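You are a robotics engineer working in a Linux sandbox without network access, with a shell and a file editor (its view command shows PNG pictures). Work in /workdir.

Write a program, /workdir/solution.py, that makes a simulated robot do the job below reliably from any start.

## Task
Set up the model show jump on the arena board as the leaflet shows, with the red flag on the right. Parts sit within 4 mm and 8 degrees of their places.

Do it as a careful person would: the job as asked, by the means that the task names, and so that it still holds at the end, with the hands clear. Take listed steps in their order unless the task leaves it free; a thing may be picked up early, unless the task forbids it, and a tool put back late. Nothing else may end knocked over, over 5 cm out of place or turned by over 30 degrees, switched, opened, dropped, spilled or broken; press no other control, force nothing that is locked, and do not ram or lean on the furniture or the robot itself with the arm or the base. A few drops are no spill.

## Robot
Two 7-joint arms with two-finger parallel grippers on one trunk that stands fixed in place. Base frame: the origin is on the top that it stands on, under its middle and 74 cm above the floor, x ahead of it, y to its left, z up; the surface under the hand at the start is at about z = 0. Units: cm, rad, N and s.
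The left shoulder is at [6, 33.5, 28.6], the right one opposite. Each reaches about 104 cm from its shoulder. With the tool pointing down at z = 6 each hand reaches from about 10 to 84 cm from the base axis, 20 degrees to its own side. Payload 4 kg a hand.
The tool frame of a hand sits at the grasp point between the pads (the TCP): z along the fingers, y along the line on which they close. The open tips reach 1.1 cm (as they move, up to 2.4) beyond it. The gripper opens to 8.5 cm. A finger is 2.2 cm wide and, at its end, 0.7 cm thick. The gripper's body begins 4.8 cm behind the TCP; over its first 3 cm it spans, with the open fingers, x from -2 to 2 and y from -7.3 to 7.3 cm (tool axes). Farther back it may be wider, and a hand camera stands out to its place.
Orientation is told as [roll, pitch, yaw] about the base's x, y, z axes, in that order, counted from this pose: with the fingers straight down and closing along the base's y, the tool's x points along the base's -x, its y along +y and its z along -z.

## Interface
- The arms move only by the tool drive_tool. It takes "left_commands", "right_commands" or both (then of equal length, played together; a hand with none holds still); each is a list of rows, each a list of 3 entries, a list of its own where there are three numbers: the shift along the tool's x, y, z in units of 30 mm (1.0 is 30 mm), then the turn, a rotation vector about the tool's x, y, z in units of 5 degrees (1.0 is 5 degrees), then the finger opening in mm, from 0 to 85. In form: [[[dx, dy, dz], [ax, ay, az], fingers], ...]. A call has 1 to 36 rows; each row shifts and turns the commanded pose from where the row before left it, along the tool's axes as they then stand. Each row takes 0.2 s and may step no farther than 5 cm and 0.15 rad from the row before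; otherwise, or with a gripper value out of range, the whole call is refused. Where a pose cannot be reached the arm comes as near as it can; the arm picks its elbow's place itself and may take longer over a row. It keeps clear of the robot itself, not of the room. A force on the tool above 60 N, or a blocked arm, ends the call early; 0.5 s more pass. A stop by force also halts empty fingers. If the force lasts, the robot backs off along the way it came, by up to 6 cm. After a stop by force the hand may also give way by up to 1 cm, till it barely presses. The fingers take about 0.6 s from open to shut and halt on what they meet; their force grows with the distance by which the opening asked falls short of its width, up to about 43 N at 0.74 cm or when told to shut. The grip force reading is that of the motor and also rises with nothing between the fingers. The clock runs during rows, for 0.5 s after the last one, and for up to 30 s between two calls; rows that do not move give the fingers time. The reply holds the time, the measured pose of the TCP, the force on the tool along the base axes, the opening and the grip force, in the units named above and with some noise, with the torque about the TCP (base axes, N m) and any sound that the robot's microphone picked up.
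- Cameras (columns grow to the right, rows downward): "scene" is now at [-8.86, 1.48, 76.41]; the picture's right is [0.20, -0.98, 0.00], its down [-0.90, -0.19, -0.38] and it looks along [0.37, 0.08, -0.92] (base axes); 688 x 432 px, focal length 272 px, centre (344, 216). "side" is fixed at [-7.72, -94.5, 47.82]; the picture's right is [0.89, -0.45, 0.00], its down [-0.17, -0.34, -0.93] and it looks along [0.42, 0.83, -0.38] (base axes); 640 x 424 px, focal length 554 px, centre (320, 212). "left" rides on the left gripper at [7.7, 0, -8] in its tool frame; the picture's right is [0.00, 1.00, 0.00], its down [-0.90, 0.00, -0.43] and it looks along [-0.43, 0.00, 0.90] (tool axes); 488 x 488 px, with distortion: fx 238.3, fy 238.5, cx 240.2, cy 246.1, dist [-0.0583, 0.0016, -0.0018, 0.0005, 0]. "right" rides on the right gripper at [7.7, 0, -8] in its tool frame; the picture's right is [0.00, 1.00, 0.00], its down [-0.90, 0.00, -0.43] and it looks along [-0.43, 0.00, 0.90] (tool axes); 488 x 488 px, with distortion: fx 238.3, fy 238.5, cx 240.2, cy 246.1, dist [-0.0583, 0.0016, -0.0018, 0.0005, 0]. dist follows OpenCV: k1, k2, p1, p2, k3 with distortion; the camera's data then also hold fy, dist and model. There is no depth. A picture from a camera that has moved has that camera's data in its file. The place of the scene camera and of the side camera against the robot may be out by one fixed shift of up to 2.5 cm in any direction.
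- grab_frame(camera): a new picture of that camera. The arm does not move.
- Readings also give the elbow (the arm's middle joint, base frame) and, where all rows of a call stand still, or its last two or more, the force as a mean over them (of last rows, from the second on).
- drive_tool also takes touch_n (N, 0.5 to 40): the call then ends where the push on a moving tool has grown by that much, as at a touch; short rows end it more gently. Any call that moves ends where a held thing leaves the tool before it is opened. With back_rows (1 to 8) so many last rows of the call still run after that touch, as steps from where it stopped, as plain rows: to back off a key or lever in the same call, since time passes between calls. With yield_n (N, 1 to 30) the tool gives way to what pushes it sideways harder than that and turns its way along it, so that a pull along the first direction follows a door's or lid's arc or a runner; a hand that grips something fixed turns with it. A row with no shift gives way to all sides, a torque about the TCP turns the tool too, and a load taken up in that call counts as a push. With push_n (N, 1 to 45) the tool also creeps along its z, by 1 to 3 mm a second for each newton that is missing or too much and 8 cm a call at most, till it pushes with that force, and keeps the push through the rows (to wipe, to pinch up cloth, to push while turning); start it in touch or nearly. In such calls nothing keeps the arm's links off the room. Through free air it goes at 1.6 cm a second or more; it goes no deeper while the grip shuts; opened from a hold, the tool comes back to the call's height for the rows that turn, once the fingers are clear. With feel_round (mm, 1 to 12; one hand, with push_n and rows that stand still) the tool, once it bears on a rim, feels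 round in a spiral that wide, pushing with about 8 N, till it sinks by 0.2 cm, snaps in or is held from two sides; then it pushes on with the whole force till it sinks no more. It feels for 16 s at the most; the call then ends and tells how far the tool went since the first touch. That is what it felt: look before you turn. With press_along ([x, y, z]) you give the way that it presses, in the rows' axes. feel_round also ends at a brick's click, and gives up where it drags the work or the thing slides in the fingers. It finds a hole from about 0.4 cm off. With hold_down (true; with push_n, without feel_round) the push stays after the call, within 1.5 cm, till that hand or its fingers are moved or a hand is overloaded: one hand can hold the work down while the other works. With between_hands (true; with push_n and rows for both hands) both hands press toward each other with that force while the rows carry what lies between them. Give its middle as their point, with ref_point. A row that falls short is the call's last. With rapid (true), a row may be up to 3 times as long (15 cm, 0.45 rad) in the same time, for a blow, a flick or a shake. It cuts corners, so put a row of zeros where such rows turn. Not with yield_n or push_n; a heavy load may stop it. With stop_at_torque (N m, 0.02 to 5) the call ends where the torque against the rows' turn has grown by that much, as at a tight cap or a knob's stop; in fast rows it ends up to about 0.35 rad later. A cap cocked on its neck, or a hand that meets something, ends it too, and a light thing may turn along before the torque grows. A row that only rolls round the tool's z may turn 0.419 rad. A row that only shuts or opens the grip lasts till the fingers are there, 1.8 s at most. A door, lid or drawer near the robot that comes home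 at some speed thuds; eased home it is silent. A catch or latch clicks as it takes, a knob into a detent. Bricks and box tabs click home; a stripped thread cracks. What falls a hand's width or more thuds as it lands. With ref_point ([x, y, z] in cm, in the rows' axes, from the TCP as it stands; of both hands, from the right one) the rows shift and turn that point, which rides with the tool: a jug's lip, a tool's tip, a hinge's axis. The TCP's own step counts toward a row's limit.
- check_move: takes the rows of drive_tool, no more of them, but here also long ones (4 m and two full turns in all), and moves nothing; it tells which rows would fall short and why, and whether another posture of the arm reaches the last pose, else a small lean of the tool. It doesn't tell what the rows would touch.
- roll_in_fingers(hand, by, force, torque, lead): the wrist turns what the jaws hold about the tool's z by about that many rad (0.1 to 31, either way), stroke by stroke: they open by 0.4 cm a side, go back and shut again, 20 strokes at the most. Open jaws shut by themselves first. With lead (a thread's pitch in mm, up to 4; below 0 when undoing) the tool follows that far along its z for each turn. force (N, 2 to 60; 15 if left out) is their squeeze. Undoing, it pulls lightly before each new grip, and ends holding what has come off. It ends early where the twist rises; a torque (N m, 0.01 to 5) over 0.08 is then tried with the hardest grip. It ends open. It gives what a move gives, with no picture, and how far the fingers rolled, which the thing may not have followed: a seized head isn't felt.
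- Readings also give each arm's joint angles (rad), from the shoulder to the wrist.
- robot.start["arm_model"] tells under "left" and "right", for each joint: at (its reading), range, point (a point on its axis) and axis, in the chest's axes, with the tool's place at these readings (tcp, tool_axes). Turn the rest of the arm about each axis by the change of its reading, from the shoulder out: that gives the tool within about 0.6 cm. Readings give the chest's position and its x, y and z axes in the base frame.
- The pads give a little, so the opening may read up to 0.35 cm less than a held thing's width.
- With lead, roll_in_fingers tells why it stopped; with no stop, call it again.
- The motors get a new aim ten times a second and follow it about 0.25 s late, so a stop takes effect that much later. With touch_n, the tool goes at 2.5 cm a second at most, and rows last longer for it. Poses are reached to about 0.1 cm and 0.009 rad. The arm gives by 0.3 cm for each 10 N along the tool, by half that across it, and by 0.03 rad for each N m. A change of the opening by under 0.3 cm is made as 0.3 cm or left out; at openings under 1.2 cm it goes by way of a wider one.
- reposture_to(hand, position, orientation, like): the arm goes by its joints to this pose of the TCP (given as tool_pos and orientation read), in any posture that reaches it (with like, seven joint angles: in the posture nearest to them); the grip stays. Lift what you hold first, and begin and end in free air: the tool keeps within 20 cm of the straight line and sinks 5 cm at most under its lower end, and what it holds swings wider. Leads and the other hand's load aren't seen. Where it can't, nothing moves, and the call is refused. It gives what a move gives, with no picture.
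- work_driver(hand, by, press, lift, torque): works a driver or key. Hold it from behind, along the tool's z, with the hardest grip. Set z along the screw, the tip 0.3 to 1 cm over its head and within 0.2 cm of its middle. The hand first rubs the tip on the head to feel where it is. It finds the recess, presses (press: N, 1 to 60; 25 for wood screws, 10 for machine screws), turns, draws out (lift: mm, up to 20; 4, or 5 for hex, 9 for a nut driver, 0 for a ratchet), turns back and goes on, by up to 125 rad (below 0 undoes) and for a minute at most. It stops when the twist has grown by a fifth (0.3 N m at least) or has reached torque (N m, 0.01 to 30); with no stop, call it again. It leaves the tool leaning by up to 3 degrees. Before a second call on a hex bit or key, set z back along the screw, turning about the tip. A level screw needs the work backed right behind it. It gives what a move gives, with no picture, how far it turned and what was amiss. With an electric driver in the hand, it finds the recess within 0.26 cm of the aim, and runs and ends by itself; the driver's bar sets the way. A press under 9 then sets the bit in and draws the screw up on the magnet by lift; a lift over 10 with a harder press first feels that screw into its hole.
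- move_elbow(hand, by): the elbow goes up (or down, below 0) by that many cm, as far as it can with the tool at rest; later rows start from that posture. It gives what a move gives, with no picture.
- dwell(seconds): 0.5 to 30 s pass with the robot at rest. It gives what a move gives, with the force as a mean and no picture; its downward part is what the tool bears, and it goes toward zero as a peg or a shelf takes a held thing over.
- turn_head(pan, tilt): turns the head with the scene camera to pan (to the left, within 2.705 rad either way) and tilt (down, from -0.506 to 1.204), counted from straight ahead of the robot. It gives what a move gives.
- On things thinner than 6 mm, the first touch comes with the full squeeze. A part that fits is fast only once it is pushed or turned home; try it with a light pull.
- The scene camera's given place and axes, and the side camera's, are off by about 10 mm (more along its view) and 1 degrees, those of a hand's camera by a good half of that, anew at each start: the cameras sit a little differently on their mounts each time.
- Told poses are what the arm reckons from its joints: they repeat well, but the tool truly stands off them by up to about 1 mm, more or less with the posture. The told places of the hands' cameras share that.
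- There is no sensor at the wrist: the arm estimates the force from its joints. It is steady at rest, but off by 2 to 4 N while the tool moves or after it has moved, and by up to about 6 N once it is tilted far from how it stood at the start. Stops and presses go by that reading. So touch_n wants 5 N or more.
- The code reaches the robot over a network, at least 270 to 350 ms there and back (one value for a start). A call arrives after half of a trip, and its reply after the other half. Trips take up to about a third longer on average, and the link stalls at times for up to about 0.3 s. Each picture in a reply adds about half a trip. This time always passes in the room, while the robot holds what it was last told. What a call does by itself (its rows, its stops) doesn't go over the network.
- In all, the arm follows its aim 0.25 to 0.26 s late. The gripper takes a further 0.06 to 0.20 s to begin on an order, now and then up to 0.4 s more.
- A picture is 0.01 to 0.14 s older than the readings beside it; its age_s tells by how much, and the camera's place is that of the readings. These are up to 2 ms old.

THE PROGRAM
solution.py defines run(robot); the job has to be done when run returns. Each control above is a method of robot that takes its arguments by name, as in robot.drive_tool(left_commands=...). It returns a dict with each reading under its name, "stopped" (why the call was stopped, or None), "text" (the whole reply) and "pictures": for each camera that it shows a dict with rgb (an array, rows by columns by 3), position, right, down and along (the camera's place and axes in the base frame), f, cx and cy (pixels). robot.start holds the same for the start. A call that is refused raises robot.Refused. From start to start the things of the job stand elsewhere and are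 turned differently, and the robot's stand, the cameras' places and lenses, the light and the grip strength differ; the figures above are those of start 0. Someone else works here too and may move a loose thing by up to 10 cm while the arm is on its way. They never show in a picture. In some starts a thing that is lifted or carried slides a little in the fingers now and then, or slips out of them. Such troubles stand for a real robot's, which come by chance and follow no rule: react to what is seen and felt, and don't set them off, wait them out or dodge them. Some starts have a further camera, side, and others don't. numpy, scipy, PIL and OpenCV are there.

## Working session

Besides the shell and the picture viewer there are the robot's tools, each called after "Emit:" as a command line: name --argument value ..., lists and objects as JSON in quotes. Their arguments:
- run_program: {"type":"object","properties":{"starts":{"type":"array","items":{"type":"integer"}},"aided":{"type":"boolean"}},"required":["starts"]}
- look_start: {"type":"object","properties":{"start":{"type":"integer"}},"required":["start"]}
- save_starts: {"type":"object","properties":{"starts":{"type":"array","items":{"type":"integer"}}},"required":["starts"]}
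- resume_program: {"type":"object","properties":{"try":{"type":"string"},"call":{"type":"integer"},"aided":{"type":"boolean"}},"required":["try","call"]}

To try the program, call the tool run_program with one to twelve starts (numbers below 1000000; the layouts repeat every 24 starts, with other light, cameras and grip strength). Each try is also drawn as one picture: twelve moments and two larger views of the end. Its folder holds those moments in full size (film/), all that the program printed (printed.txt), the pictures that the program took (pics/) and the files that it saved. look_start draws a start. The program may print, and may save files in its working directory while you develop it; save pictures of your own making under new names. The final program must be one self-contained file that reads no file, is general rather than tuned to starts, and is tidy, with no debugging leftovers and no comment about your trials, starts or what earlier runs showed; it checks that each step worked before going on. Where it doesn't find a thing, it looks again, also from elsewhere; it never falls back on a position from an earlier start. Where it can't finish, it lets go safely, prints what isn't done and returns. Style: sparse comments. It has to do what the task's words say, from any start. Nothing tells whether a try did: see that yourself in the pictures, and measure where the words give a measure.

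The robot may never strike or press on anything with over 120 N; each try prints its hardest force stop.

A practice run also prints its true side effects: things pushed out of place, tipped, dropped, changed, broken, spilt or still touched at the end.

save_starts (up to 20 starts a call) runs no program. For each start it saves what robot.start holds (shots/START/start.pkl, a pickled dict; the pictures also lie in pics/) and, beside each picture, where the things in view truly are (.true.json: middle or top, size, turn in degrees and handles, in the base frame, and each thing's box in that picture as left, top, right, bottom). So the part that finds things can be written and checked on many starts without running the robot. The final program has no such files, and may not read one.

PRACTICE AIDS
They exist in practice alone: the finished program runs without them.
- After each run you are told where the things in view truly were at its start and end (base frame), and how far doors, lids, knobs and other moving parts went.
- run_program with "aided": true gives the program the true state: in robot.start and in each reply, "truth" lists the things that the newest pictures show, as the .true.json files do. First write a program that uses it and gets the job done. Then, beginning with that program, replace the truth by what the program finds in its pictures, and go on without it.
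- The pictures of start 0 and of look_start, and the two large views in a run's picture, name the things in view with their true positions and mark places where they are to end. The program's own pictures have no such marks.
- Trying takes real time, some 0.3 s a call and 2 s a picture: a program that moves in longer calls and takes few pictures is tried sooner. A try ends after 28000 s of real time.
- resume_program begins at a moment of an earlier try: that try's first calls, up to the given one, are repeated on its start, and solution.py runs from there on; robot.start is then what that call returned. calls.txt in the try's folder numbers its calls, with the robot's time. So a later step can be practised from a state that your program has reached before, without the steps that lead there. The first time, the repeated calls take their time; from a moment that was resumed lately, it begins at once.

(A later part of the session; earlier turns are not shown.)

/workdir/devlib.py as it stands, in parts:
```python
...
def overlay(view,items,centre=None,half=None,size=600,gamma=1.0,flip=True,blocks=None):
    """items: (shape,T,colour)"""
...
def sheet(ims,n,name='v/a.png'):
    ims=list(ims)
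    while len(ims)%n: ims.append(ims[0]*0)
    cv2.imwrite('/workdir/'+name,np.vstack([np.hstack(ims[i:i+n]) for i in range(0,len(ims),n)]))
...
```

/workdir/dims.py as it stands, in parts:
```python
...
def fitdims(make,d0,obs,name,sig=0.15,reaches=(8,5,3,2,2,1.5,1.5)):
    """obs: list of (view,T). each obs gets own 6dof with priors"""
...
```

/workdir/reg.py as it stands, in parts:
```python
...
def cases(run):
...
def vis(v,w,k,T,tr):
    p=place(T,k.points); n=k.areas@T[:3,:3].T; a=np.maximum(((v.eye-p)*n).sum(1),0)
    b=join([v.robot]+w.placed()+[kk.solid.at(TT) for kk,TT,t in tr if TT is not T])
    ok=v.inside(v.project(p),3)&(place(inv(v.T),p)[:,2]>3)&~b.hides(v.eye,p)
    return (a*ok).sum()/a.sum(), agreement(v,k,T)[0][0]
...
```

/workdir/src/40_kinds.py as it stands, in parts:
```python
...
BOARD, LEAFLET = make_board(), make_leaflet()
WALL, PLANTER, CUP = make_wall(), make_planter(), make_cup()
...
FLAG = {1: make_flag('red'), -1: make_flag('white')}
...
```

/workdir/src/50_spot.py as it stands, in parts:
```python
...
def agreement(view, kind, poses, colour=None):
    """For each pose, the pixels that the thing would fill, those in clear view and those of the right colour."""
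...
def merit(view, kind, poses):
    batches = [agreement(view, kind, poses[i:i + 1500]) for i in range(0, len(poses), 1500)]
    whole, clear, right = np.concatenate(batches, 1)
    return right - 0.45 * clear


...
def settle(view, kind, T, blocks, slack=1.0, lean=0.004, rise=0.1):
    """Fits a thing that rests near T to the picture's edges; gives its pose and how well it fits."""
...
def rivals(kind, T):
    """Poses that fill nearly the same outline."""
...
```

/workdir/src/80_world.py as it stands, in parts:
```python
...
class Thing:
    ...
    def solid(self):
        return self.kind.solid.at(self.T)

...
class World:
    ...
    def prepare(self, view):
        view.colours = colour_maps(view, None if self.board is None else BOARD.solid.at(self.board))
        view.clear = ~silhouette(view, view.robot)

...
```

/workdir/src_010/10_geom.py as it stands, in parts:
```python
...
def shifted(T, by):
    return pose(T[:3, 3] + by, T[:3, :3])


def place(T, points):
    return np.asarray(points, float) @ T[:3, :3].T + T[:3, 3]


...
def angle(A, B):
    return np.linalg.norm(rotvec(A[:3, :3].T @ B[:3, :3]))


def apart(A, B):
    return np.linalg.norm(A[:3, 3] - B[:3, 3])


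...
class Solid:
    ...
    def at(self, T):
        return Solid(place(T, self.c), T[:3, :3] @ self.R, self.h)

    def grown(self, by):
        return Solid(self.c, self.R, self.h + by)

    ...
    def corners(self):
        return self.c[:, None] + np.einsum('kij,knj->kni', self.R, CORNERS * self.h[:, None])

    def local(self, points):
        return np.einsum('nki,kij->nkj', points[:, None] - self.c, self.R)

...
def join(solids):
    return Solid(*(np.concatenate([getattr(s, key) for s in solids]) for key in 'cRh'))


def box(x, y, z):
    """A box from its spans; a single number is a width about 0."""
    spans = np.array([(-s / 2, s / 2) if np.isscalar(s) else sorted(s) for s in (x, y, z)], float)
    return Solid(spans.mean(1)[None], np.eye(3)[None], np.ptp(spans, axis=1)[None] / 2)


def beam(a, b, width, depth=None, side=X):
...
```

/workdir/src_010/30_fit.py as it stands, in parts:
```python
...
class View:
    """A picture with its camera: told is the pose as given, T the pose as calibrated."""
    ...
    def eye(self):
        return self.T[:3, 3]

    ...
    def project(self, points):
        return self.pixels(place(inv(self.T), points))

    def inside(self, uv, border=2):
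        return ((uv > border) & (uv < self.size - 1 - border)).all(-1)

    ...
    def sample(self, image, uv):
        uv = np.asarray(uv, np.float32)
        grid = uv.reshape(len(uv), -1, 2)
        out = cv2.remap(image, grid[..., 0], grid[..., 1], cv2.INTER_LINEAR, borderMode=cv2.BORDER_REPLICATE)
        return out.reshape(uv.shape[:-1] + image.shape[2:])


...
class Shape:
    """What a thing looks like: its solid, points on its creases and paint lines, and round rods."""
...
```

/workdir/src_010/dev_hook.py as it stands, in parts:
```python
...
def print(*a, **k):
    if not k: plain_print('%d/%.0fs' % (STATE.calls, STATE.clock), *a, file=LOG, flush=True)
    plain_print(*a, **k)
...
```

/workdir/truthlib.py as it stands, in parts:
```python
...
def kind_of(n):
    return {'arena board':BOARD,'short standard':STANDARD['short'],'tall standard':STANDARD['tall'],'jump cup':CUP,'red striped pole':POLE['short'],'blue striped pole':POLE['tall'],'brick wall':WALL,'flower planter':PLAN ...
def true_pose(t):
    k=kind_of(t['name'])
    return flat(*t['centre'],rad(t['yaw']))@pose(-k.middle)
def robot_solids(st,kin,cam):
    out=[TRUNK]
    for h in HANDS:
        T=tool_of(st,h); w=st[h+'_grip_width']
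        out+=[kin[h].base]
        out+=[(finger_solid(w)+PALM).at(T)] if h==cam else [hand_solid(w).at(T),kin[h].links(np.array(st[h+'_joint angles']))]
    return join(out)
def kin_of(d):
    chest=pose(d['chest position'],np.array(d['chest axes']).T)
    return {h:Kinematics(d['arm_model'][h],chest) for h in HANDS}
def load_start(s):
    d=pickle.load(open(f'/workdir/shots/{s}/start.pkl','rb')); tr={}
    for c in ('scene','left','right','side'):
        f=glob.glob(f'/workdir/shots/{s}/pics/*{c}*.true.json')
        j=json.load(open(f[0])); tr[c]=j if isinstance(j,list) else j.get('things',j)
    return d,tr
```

View /workdir/v/b.png

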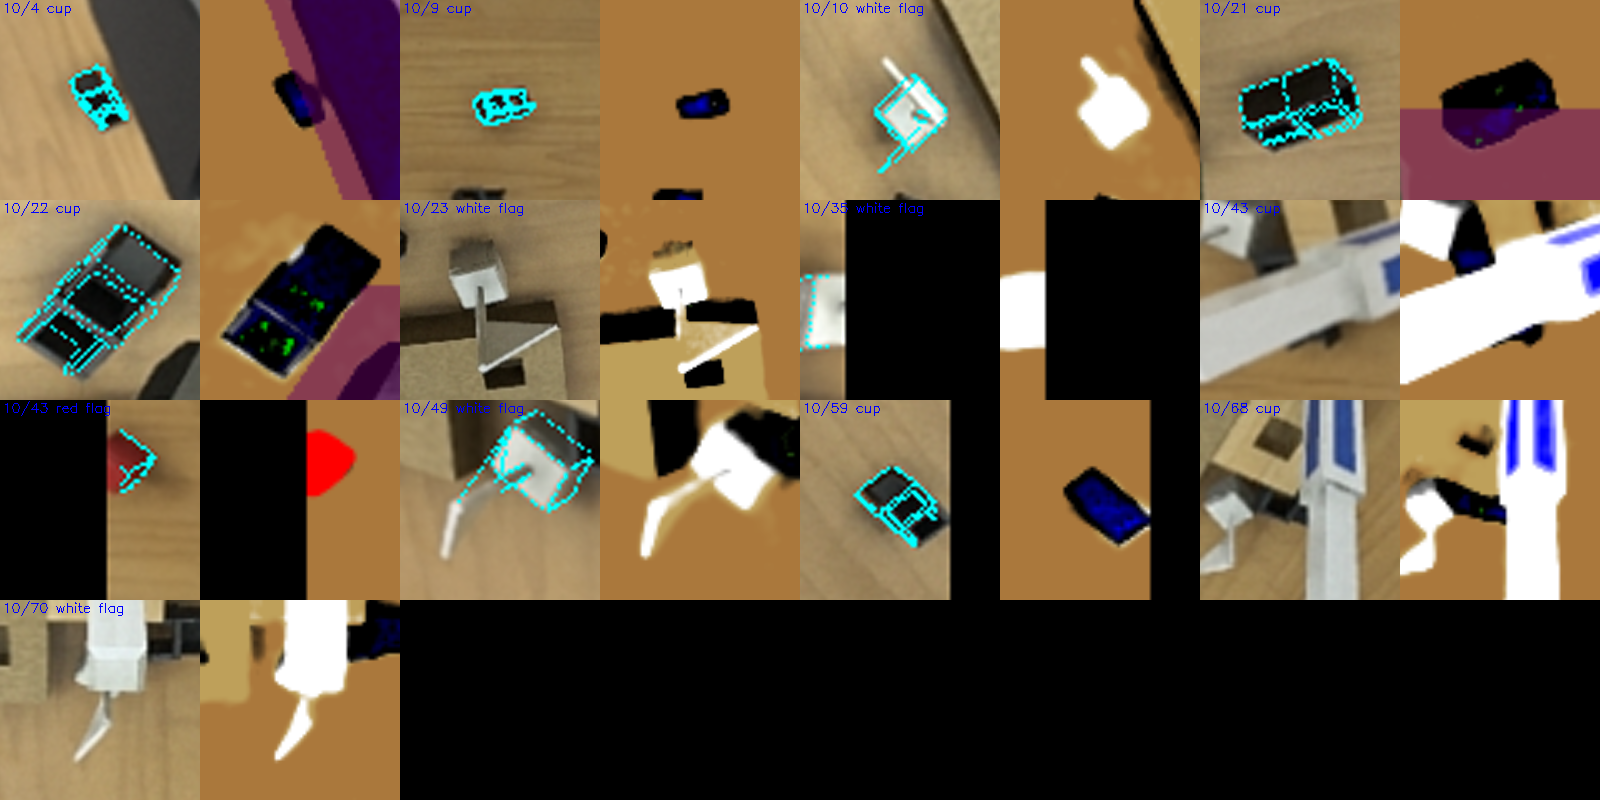

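```bash
cd /workdir && ls src_010 && diff -q src src_010
```

```text
10_geom.py
20_arm.py
30_fit.py
40_kinds.py
50_spot.py
60_motion.py
70_plan.py
80_world.py
90_job.py
dev_hook.py
explore2.py
explore_base.py
x_survey.py
Files src/40_kinds.py and src_010/40_kinds.py differ
Files src/50_spot.py and src_010/50_spot.py differ
Files src/60_motion.py and src_010/60_motion.py differ
Files src/80_world.py and src_010/80_world.py differ
```

```bash
cd /workdir && export OMP_NUM_THREADS=1 && cat > t10.py <<'E'
from reg import *
def rays(self,uv):
    K = np.array([[self.f[0], 0, self.centre[0]], [0, self.f[1], self.centre[1]], [0, 0, 1]])
    xy = cv2.undistortPoints(np.reshape(uv, (-1, 1, 2)).astype(float), K, self.dist)[:, 0]
    return np.column_stack([xy, np.ones(len(xy))]) @ self.T[:3, :3].T
def faces(self,eye,ways):
    start=self.local(eye[None]); way=np.einsum('ni,kij->nkj',ways,self.R); way[np.abs(way)<1e-9]=1e-9
    a,b=(-self.h-start)/way,(self.h-start)/way
    near=np.minimum(a,b); enter=near.max(2); enter[enter>np.maximum(a,b).min(2)]=np.inf
    k=enter.argmin(1); r=np.arange(len(k))
    return np.where(np.isfinite(enter[r,k]),1+3*k+near[r,k].argmax(1),0)
FL=join([box(2.09,2.09,(0,1.68)),box(.33,.33,(1,6)),beam((0,0,5.95),(3,0,4.72),.2,.2)]+[box((x,x+.6),.16,(3.62+.37*(x+.3),5.95-.41*(x+.3))) for x in np.arange(5)*.6])
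def misfits(v,solid,poses,blocks,N=64):
    uv=np.vstack([v.project(solid.at(T).corners().reshape(-1,3)) for T in poses])
    lo,hi=uv.min(0)-4,uv.max(0)+4; step=(hi-lo).max()/N
    grid=np.stack(np.meshgrid(*[np.arange(a,b,step) for a,b in zip(lo,hi)]),-1); ways=rays(v,grid)
    L=[faces(solid.at(T),v.eye,ways).reshape(grid.shape[:2]) for T in poses]
    k=int(2.5/step)*2+1
    use=cv2.dilate(np.any(L,0).astype(np.uint8),np.ones((k,k)))>0
    use&=v.inside(grid)&(v.sample(v.clear.astype('f'),grid)>.99)
    if use.sum()<50: return np.ones(len(poses)),0
    im=np.log(v.sample(v.tone,grid)[use]+10); out=[]
    for l in L:
        ids=np.unique(np.append(l,0))
        A=np.column_stack([cv2.GaussianBlur((l==i).astype('f'),(0,0),.9/step)[use] for i in ids])
        A=np.column_stack([A,A[:,:1]*(grid[use]-lo)/(hi-lo)])
        r=im-A@np.linalg.lstsq(A,im,rcond=1e-3)[0]
        out.append(np.sqrt((r**2).sum(1)+.03**2).mean())
    return np.array(out),use.sum()*step**2
def all_cases():
    for i,job,v,tr in cases(10): yield '10/%d'%i,job.world,v,tr
    SM=pickle.load(open('startmounts.pkl','rb'))
    for s in range(24):
        d,trs=load_start(s); kin=kin_of(d)
        for c in ('left','right'):
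            if (s,c) not in SM: continue
            v=View(d['pictures'][c],SM[s,c]); v.robot=robot_solids(d,kin,c).grown(.3); v.slop=0
            yield 's%d%s'%(s,c[0]),World(),v,[(kind_of(t['name']),true_pose(t),t) for t in trs[c] if 'centre' in t and kind_of(t['name']) not in (None,BOARD)]
if __name__=='__main__':
  R={'cup':[],'flag':[]}
  for name,w,v,tr in all_cases():
    w.prepare(v)
    for k,T,t in tr:
        if k is not CUP and k not in FLAG.values(): continue
        share,px=vis(v,w,k,T,tr)
        if share<.9 or px<80: continue
        P=[settle(v,k,T,v.robot,.5)]
        if P[0][1]<.4 or apart(P[0][0],T)>.6: continue
        P+=[settle(v,k,U,v.robot,.3) if k is CUP else (U,0) for U in rivals(k,P[0][0])]
        m,n=misfits(v,k.shape.solid if k is CUP else FL,[p[0] for p in P],None)
        me=merit(v,k,np.array([p[0] for p in P]))
        R['cup' if k is CUP else 'flag'].append((px,name,k.name,np.log(m[1:].min()/m[0]),P[0][1]-P[1][1],me[0]-me[1:].max()))
  for k in R:
    for r in sorted(R[k]): print('%5d %s %s ls %.2f edges %.2f merit %.0f'%r, '<<<' if r[3]<0.03 else '')
E
python t10.py > v/o.txt; grep -c . v/o.txt; awk 'NR%4==0 || /<<</' v/o.txt
```

```text
240
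  139 10/9 cup ls 0.55 edges 0.10 merit -5 
  158 10/9 cup ls 0.42 edges 0.23 merit 11 
  177 10/8 cup ls 0.00 edges 0.17 merit -0 <<<
  214 10/4 cup ls 0.29 edges 0.18 merit 15 
  287 10/4 cup ls 0.36 edges 0.18 merit 4 
  309 s1r cup ls 0.50 edges 0.18 merit 4 
  315 10/68 cup ls -0.05 edges 0.02 merit 3 <<<
  330 s9r cup ls 0.44 edges 0.23 merit 22 
  338 10/8 cup ls 0.55 edges 0.29 merit 41 
  354 10/16 cup ls 0.47 edges 0.32 merit 37 
  371 s14r cup ls 0.48 edges 0.19 merit 21 
  392 s8r cup ls 0.27 edges 0.32 merit 38 
  406 s11r cup ls 0.37 edges 0.08 merit 22 
  425 10/49 cup ls 0.68 edges 0.23 merit 7 
  437 s17l cup ls 0.51 edges 0.17 merit 34 
  439 s17r cup ls 0.69 edges 0.18 merit 1 
  455 s17r cup ls 0.43 edges 0.19 merit 30 
  483 s17l cup ls 0.63 edges 0.15 merit 13 
  505 10/63 cup ls 0.16 edges 0.14 merit 60 
  528 10/69 cup ls 0.36 edges 0.30 merit 15 
  543 s4r cup ls 0.45 edges 0.26 merit 45 
  557 s11r cup ls 0.08 edges 0.06 merit -17 
  569 10/3 cup ls 0.60 edges 0.21 merit 37 
  600 10/5 cup ls 0.64 edges 0.21 merit 54 
  611 s10r cup ls 0.54 edges 0.25 merit 43 
  671 s16r cup ls 0.38 edges 0.24 merit 9 
  698 s16r cup ls 0.54 edges 0.26 merit 33 
  718 s3r cup ls 0.39 edges 0.20 merit 54 
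  729 10/16 cup ls 0.38 edges 0.22 merit 82 
  744 10/17 cup ls 1.02 edges 0.32 merit 33 
  773 s4r cup ls 0.62 edges 0.23 merit 35 
  793 10/54 cup ls 0.41 edges 0.28 merit 100 
  892 10/3 cup ls 0.36 edges 0.21 merit 76 
  944 10/77 cup ls 0.31 edges -0.00 merit -31 
  945 10/5 cup ls -0.03 edges -0.09 merit -42 <<<
 1001 s22r cup ls 0.33 edges 0.26 merit 80 
 1049 10/81 cup ls 0.72 edges 0.35 merit 115 
 1110 10/60 cup ls 0.41 edges 0.29 merit 38 
 1218 10/22 cup ls 0.97 edges 0.34 merit 31 
 1537 10/28 cup ls 0.48 edges 0.28 merit 148 
 1721 10/74 cup ls 0.27 edges 0.41 merit 118 
 1991 10/22 cup ls -0.20 edges -0.01 merit -108 <<<
  101 10/0 red flag ls 0.42 edges 0.92 merit 8 
  205 s3r white flag ls 0.68 edges 0.71 merit 16 
  218 s12r white flag ls 0.03 edges 0.90 merit -0 <<<
  218 10/4 white flag ls 0.08 edges 0.77 merit 2 
  232 s0r red flag ls 0.16 edges 0.75 merit -12 
  263 10/8 white flag ls -0.12 edges 0.83 merit 17 <<<
  270 10/68 white flag ls 0.21 edges 0.74 merit 32 
  290 s9r white flag ls 0.41 edges 0.58 merit 6 
  292 s18r white flag ls 0.40 edges 0.83 merit 16 
  303 10/10 white flag ls -0.02 edges 0.43 merit 6 <<<
  316 s16r red flag ls 0.41 edges 0.79 merit 25 
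  321 s8r white flag ls 0.58 edges 0.65 merit 24 
  347 s17r white flag ls 0.58 edges 0.83 merit 46 
  376 s17r red flag ls 0.16 edges 0.78 merit 17 
  395 10/62 red flag ls 0.10 edges 0.79 merit 5 
  427 10/53 red flag ls 0.06 edges 0.81 merit 13 
  442 s6r red flag ls 0.68 edges 0.93 merit 60 
  481 s13r white flag ls 0.18 edges 0.67 merit 39 
  554 10/5 white flag ls 0.16 edges 0.87 merit 38 
  619 10/10 red flag ls 0.20 edges 0.46 merit 47 
  709 10/3 white flag ls 0.01 edges 0.68 merit -8 <<<
  914 10/54 red flag ls 0.19 edges 0.79 merit 15 
  938 10/49 white flag ls -0.02 edges 0.67 merit 3 <<<
 1234 10/23 white flag ls 0.00 edges 0.82 merit -82 <<<
 4467 10/21 red flag ls 0.33 edges 0.49 merit 455 
```

```bash
cd /workdir && export OMP_NUM_THREADS=1 && cat > t11.py <<'E'
from t10 import *
want={('10/5',945),('10/22',1991),('10/77',944),('10/21',4467),('10/23',1234),('10/3',709),('10/10',303),('10/10',619),('10/8',263),('10/49',938)}
ims=[]
for i,job,v,tr in cases(10):
    name='10/%d'%i; job.world.prepare(v)
    for k,T,t in tr:
        if (name,int(agreement(v,k,T)[0][0])) in want:
            F=settle(v,k,T,v.robot,.5)[0]; print(name,k.name,(F-T)[:3,3],np.degrees(angle(F,T)),v.project(T[:3,3]))
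            c=v.project(place(T,k.middle)); h=1.1*k.radius*v.f[0]/np.linalg.norm(T[:3,3]-v.eye)*1.2
            ims+=[overlay(v,[],c,h,320,.7),overlay(v,[(k.shape,T,(0,255,0)),(k.shape,F,(255,0,0))],c,h,320,.7)]
sheet(ims,4)
E
python t11.py
```

```text
10/3 white flag [-0.016 -0.071  0.001] 2.016415646948314 [377.399 138.192]
10/5 cup [0.001 0.091 0.012] 2.183671190644024 [335.832 138.038]
10/8 white flag [-0.168 -0.258  0.024] 1.9124759262696267 [306.336 341.975]
10/10 white flag [-0.03   0.108  0.   ] 4.344683428741659 [295.209 152.361]
10/10 red flag [-0.101  0.263 -0.009] 2.6426390312323407 [132.616  93.151]
10/21 red flag [-0.001  0.002  0.001] 2.988679665839931 [393.798  78.9  ]
10/22 cup [-0.068  0.098  0.005] 5.169475578116308 [455.242 260.15 ]
10/23 white flag [-0.233 -0.057  0.017] 0.8941095186666486 [246.634 307.561]
10/49 white flag [-0.139 -0.037 -0.021] 2.689054447108039 [ 55.876 100.496]
10/77 cup [-0.14   0.102 -0.017] 2.9252899694879093 [249.003 127.652]
```

View /workdir/v/a.png

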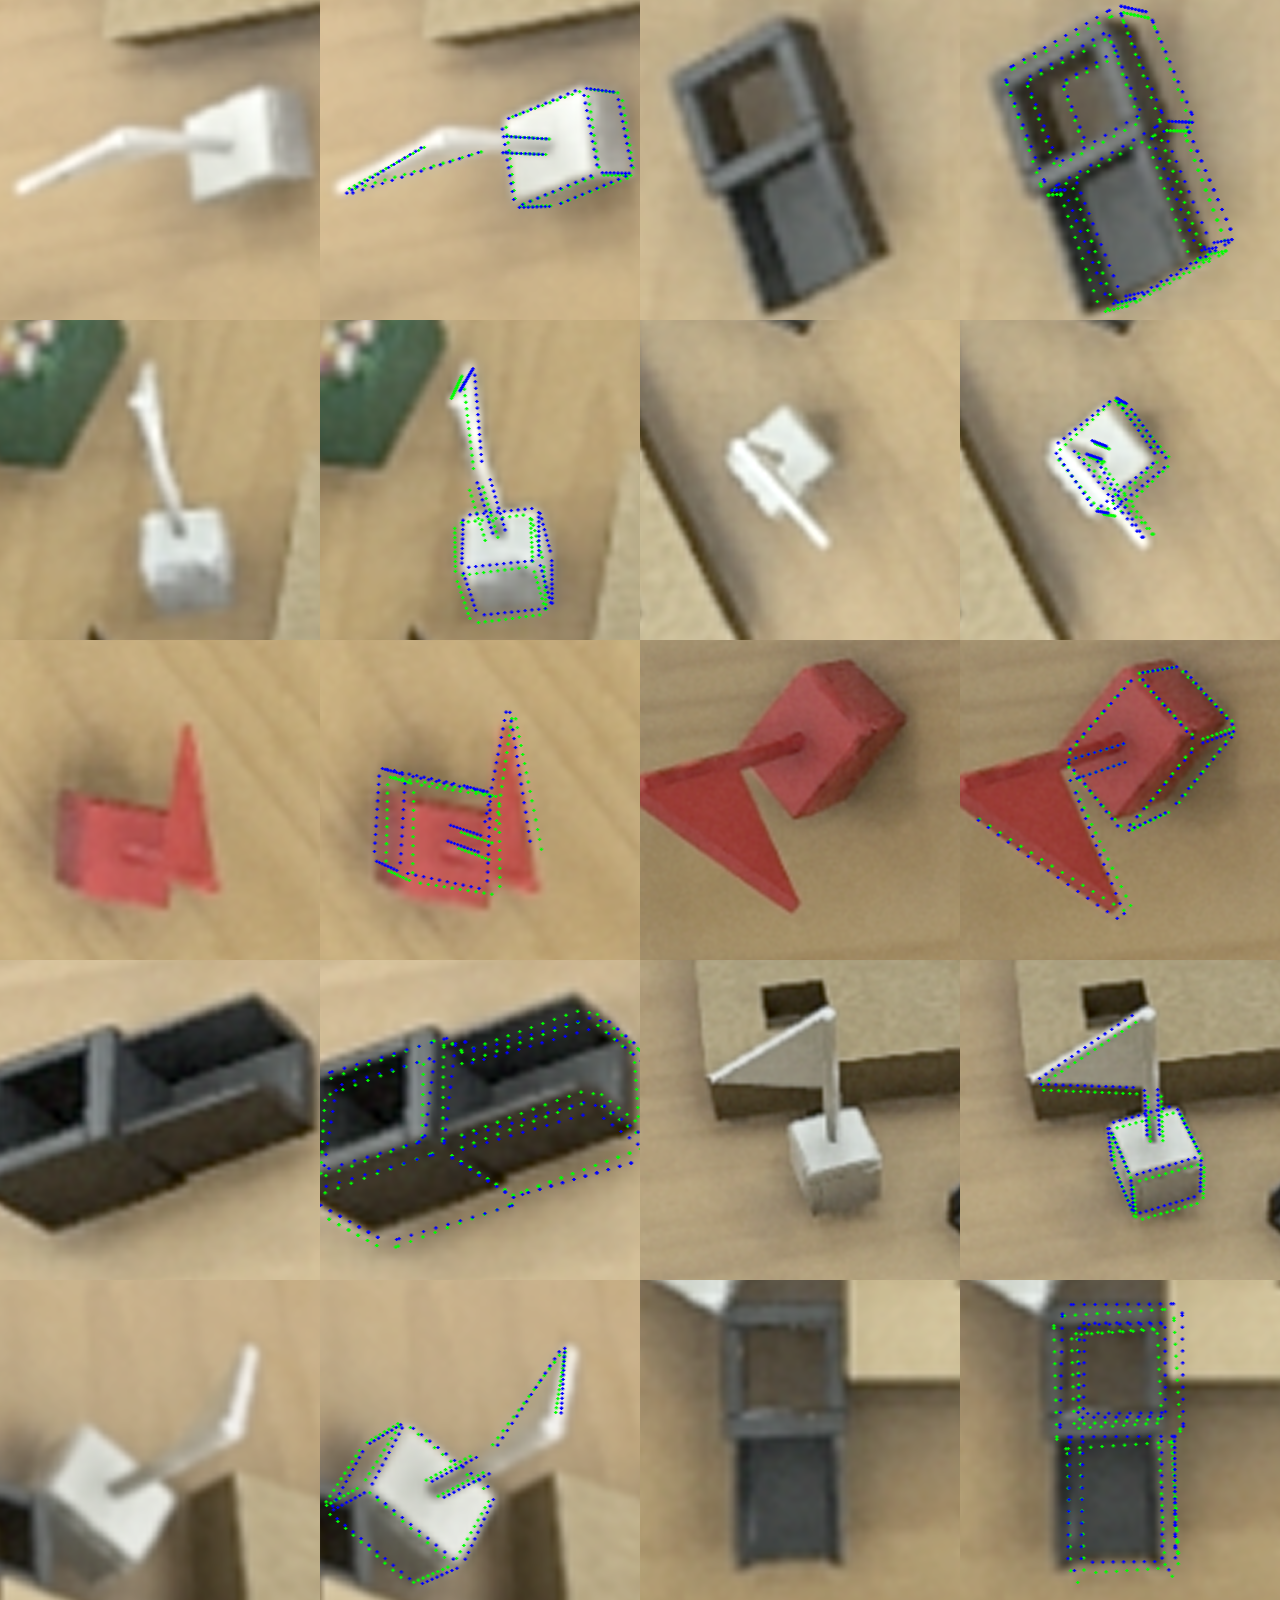

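```bash
cd /workdir && export OMP_NUM_THREADS=1 && cat > t12.py <<'E'
from dims import *
from reg import *
def flag2(w,h,r,top,lo,tip,tz,th):
    cap=box(w,w,(0,h))
    cloth=[box((x,x+.5),th-.02,(lo+(tz-lo)*(x+.5)/tip,top+(tz-top)*(x+.5)/tip)) for x in np.arange(5)*.5]
    hem=[[(.2,s*th/2,z+(tz-z)*.2/tip),(tip,s*th/2,tz)] for s in (1,-1) for z in (top,lo)]
    return Shape(join([cap]+cloth),0.2,cap,hem,[((0,0,h),(0,0,lo),r)])
obs=[]
for i,job,v,tr in cases(10):
    job.world.prepare(v)
    for k,T,t in tr:
        if k in FLAG.values() and agreement(v,k,T)[0][0]>700 and vis(v,job.world,k,T,tr)[0]>.7:
            F,sc=max((settle(v,k,shifted(T,np.array([a,b,0])),v.robot,.4) for a in (0,.25,-.25) for b in (0,.25,-.25)),key=lambda f:f[1]); print(i,k.name,sc)
            obs.append((v,F))
ims=fitdims(flag2,dict(w=2.09,h=1.68,r=.175,top=6.0,lo=3.6,tip=3.0,tz=4.75,th=.2),obs,'flag',reaches=(3,3,2,2,1.5,1.5,1.5))
sheet(ims[:12],4)
E
python t12.py
```

```text
3 white flag 0.7343788
16 red flag 0.90225565
21 red flag 0.7701521
22 red flag 0.71130586
23 white flag 0.8386528
27 white flag 0.8221761
49 white flag 0.75231355
54 red flag 0.7816908
flag w=2.063(0.007) h=1.693(0.017) r=0.191(0.004) top=6.063(0.026) lo=3.779(0.024) tip=3.002(0.029) tz=4.884(0.030) th=0.196(0.008)
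```

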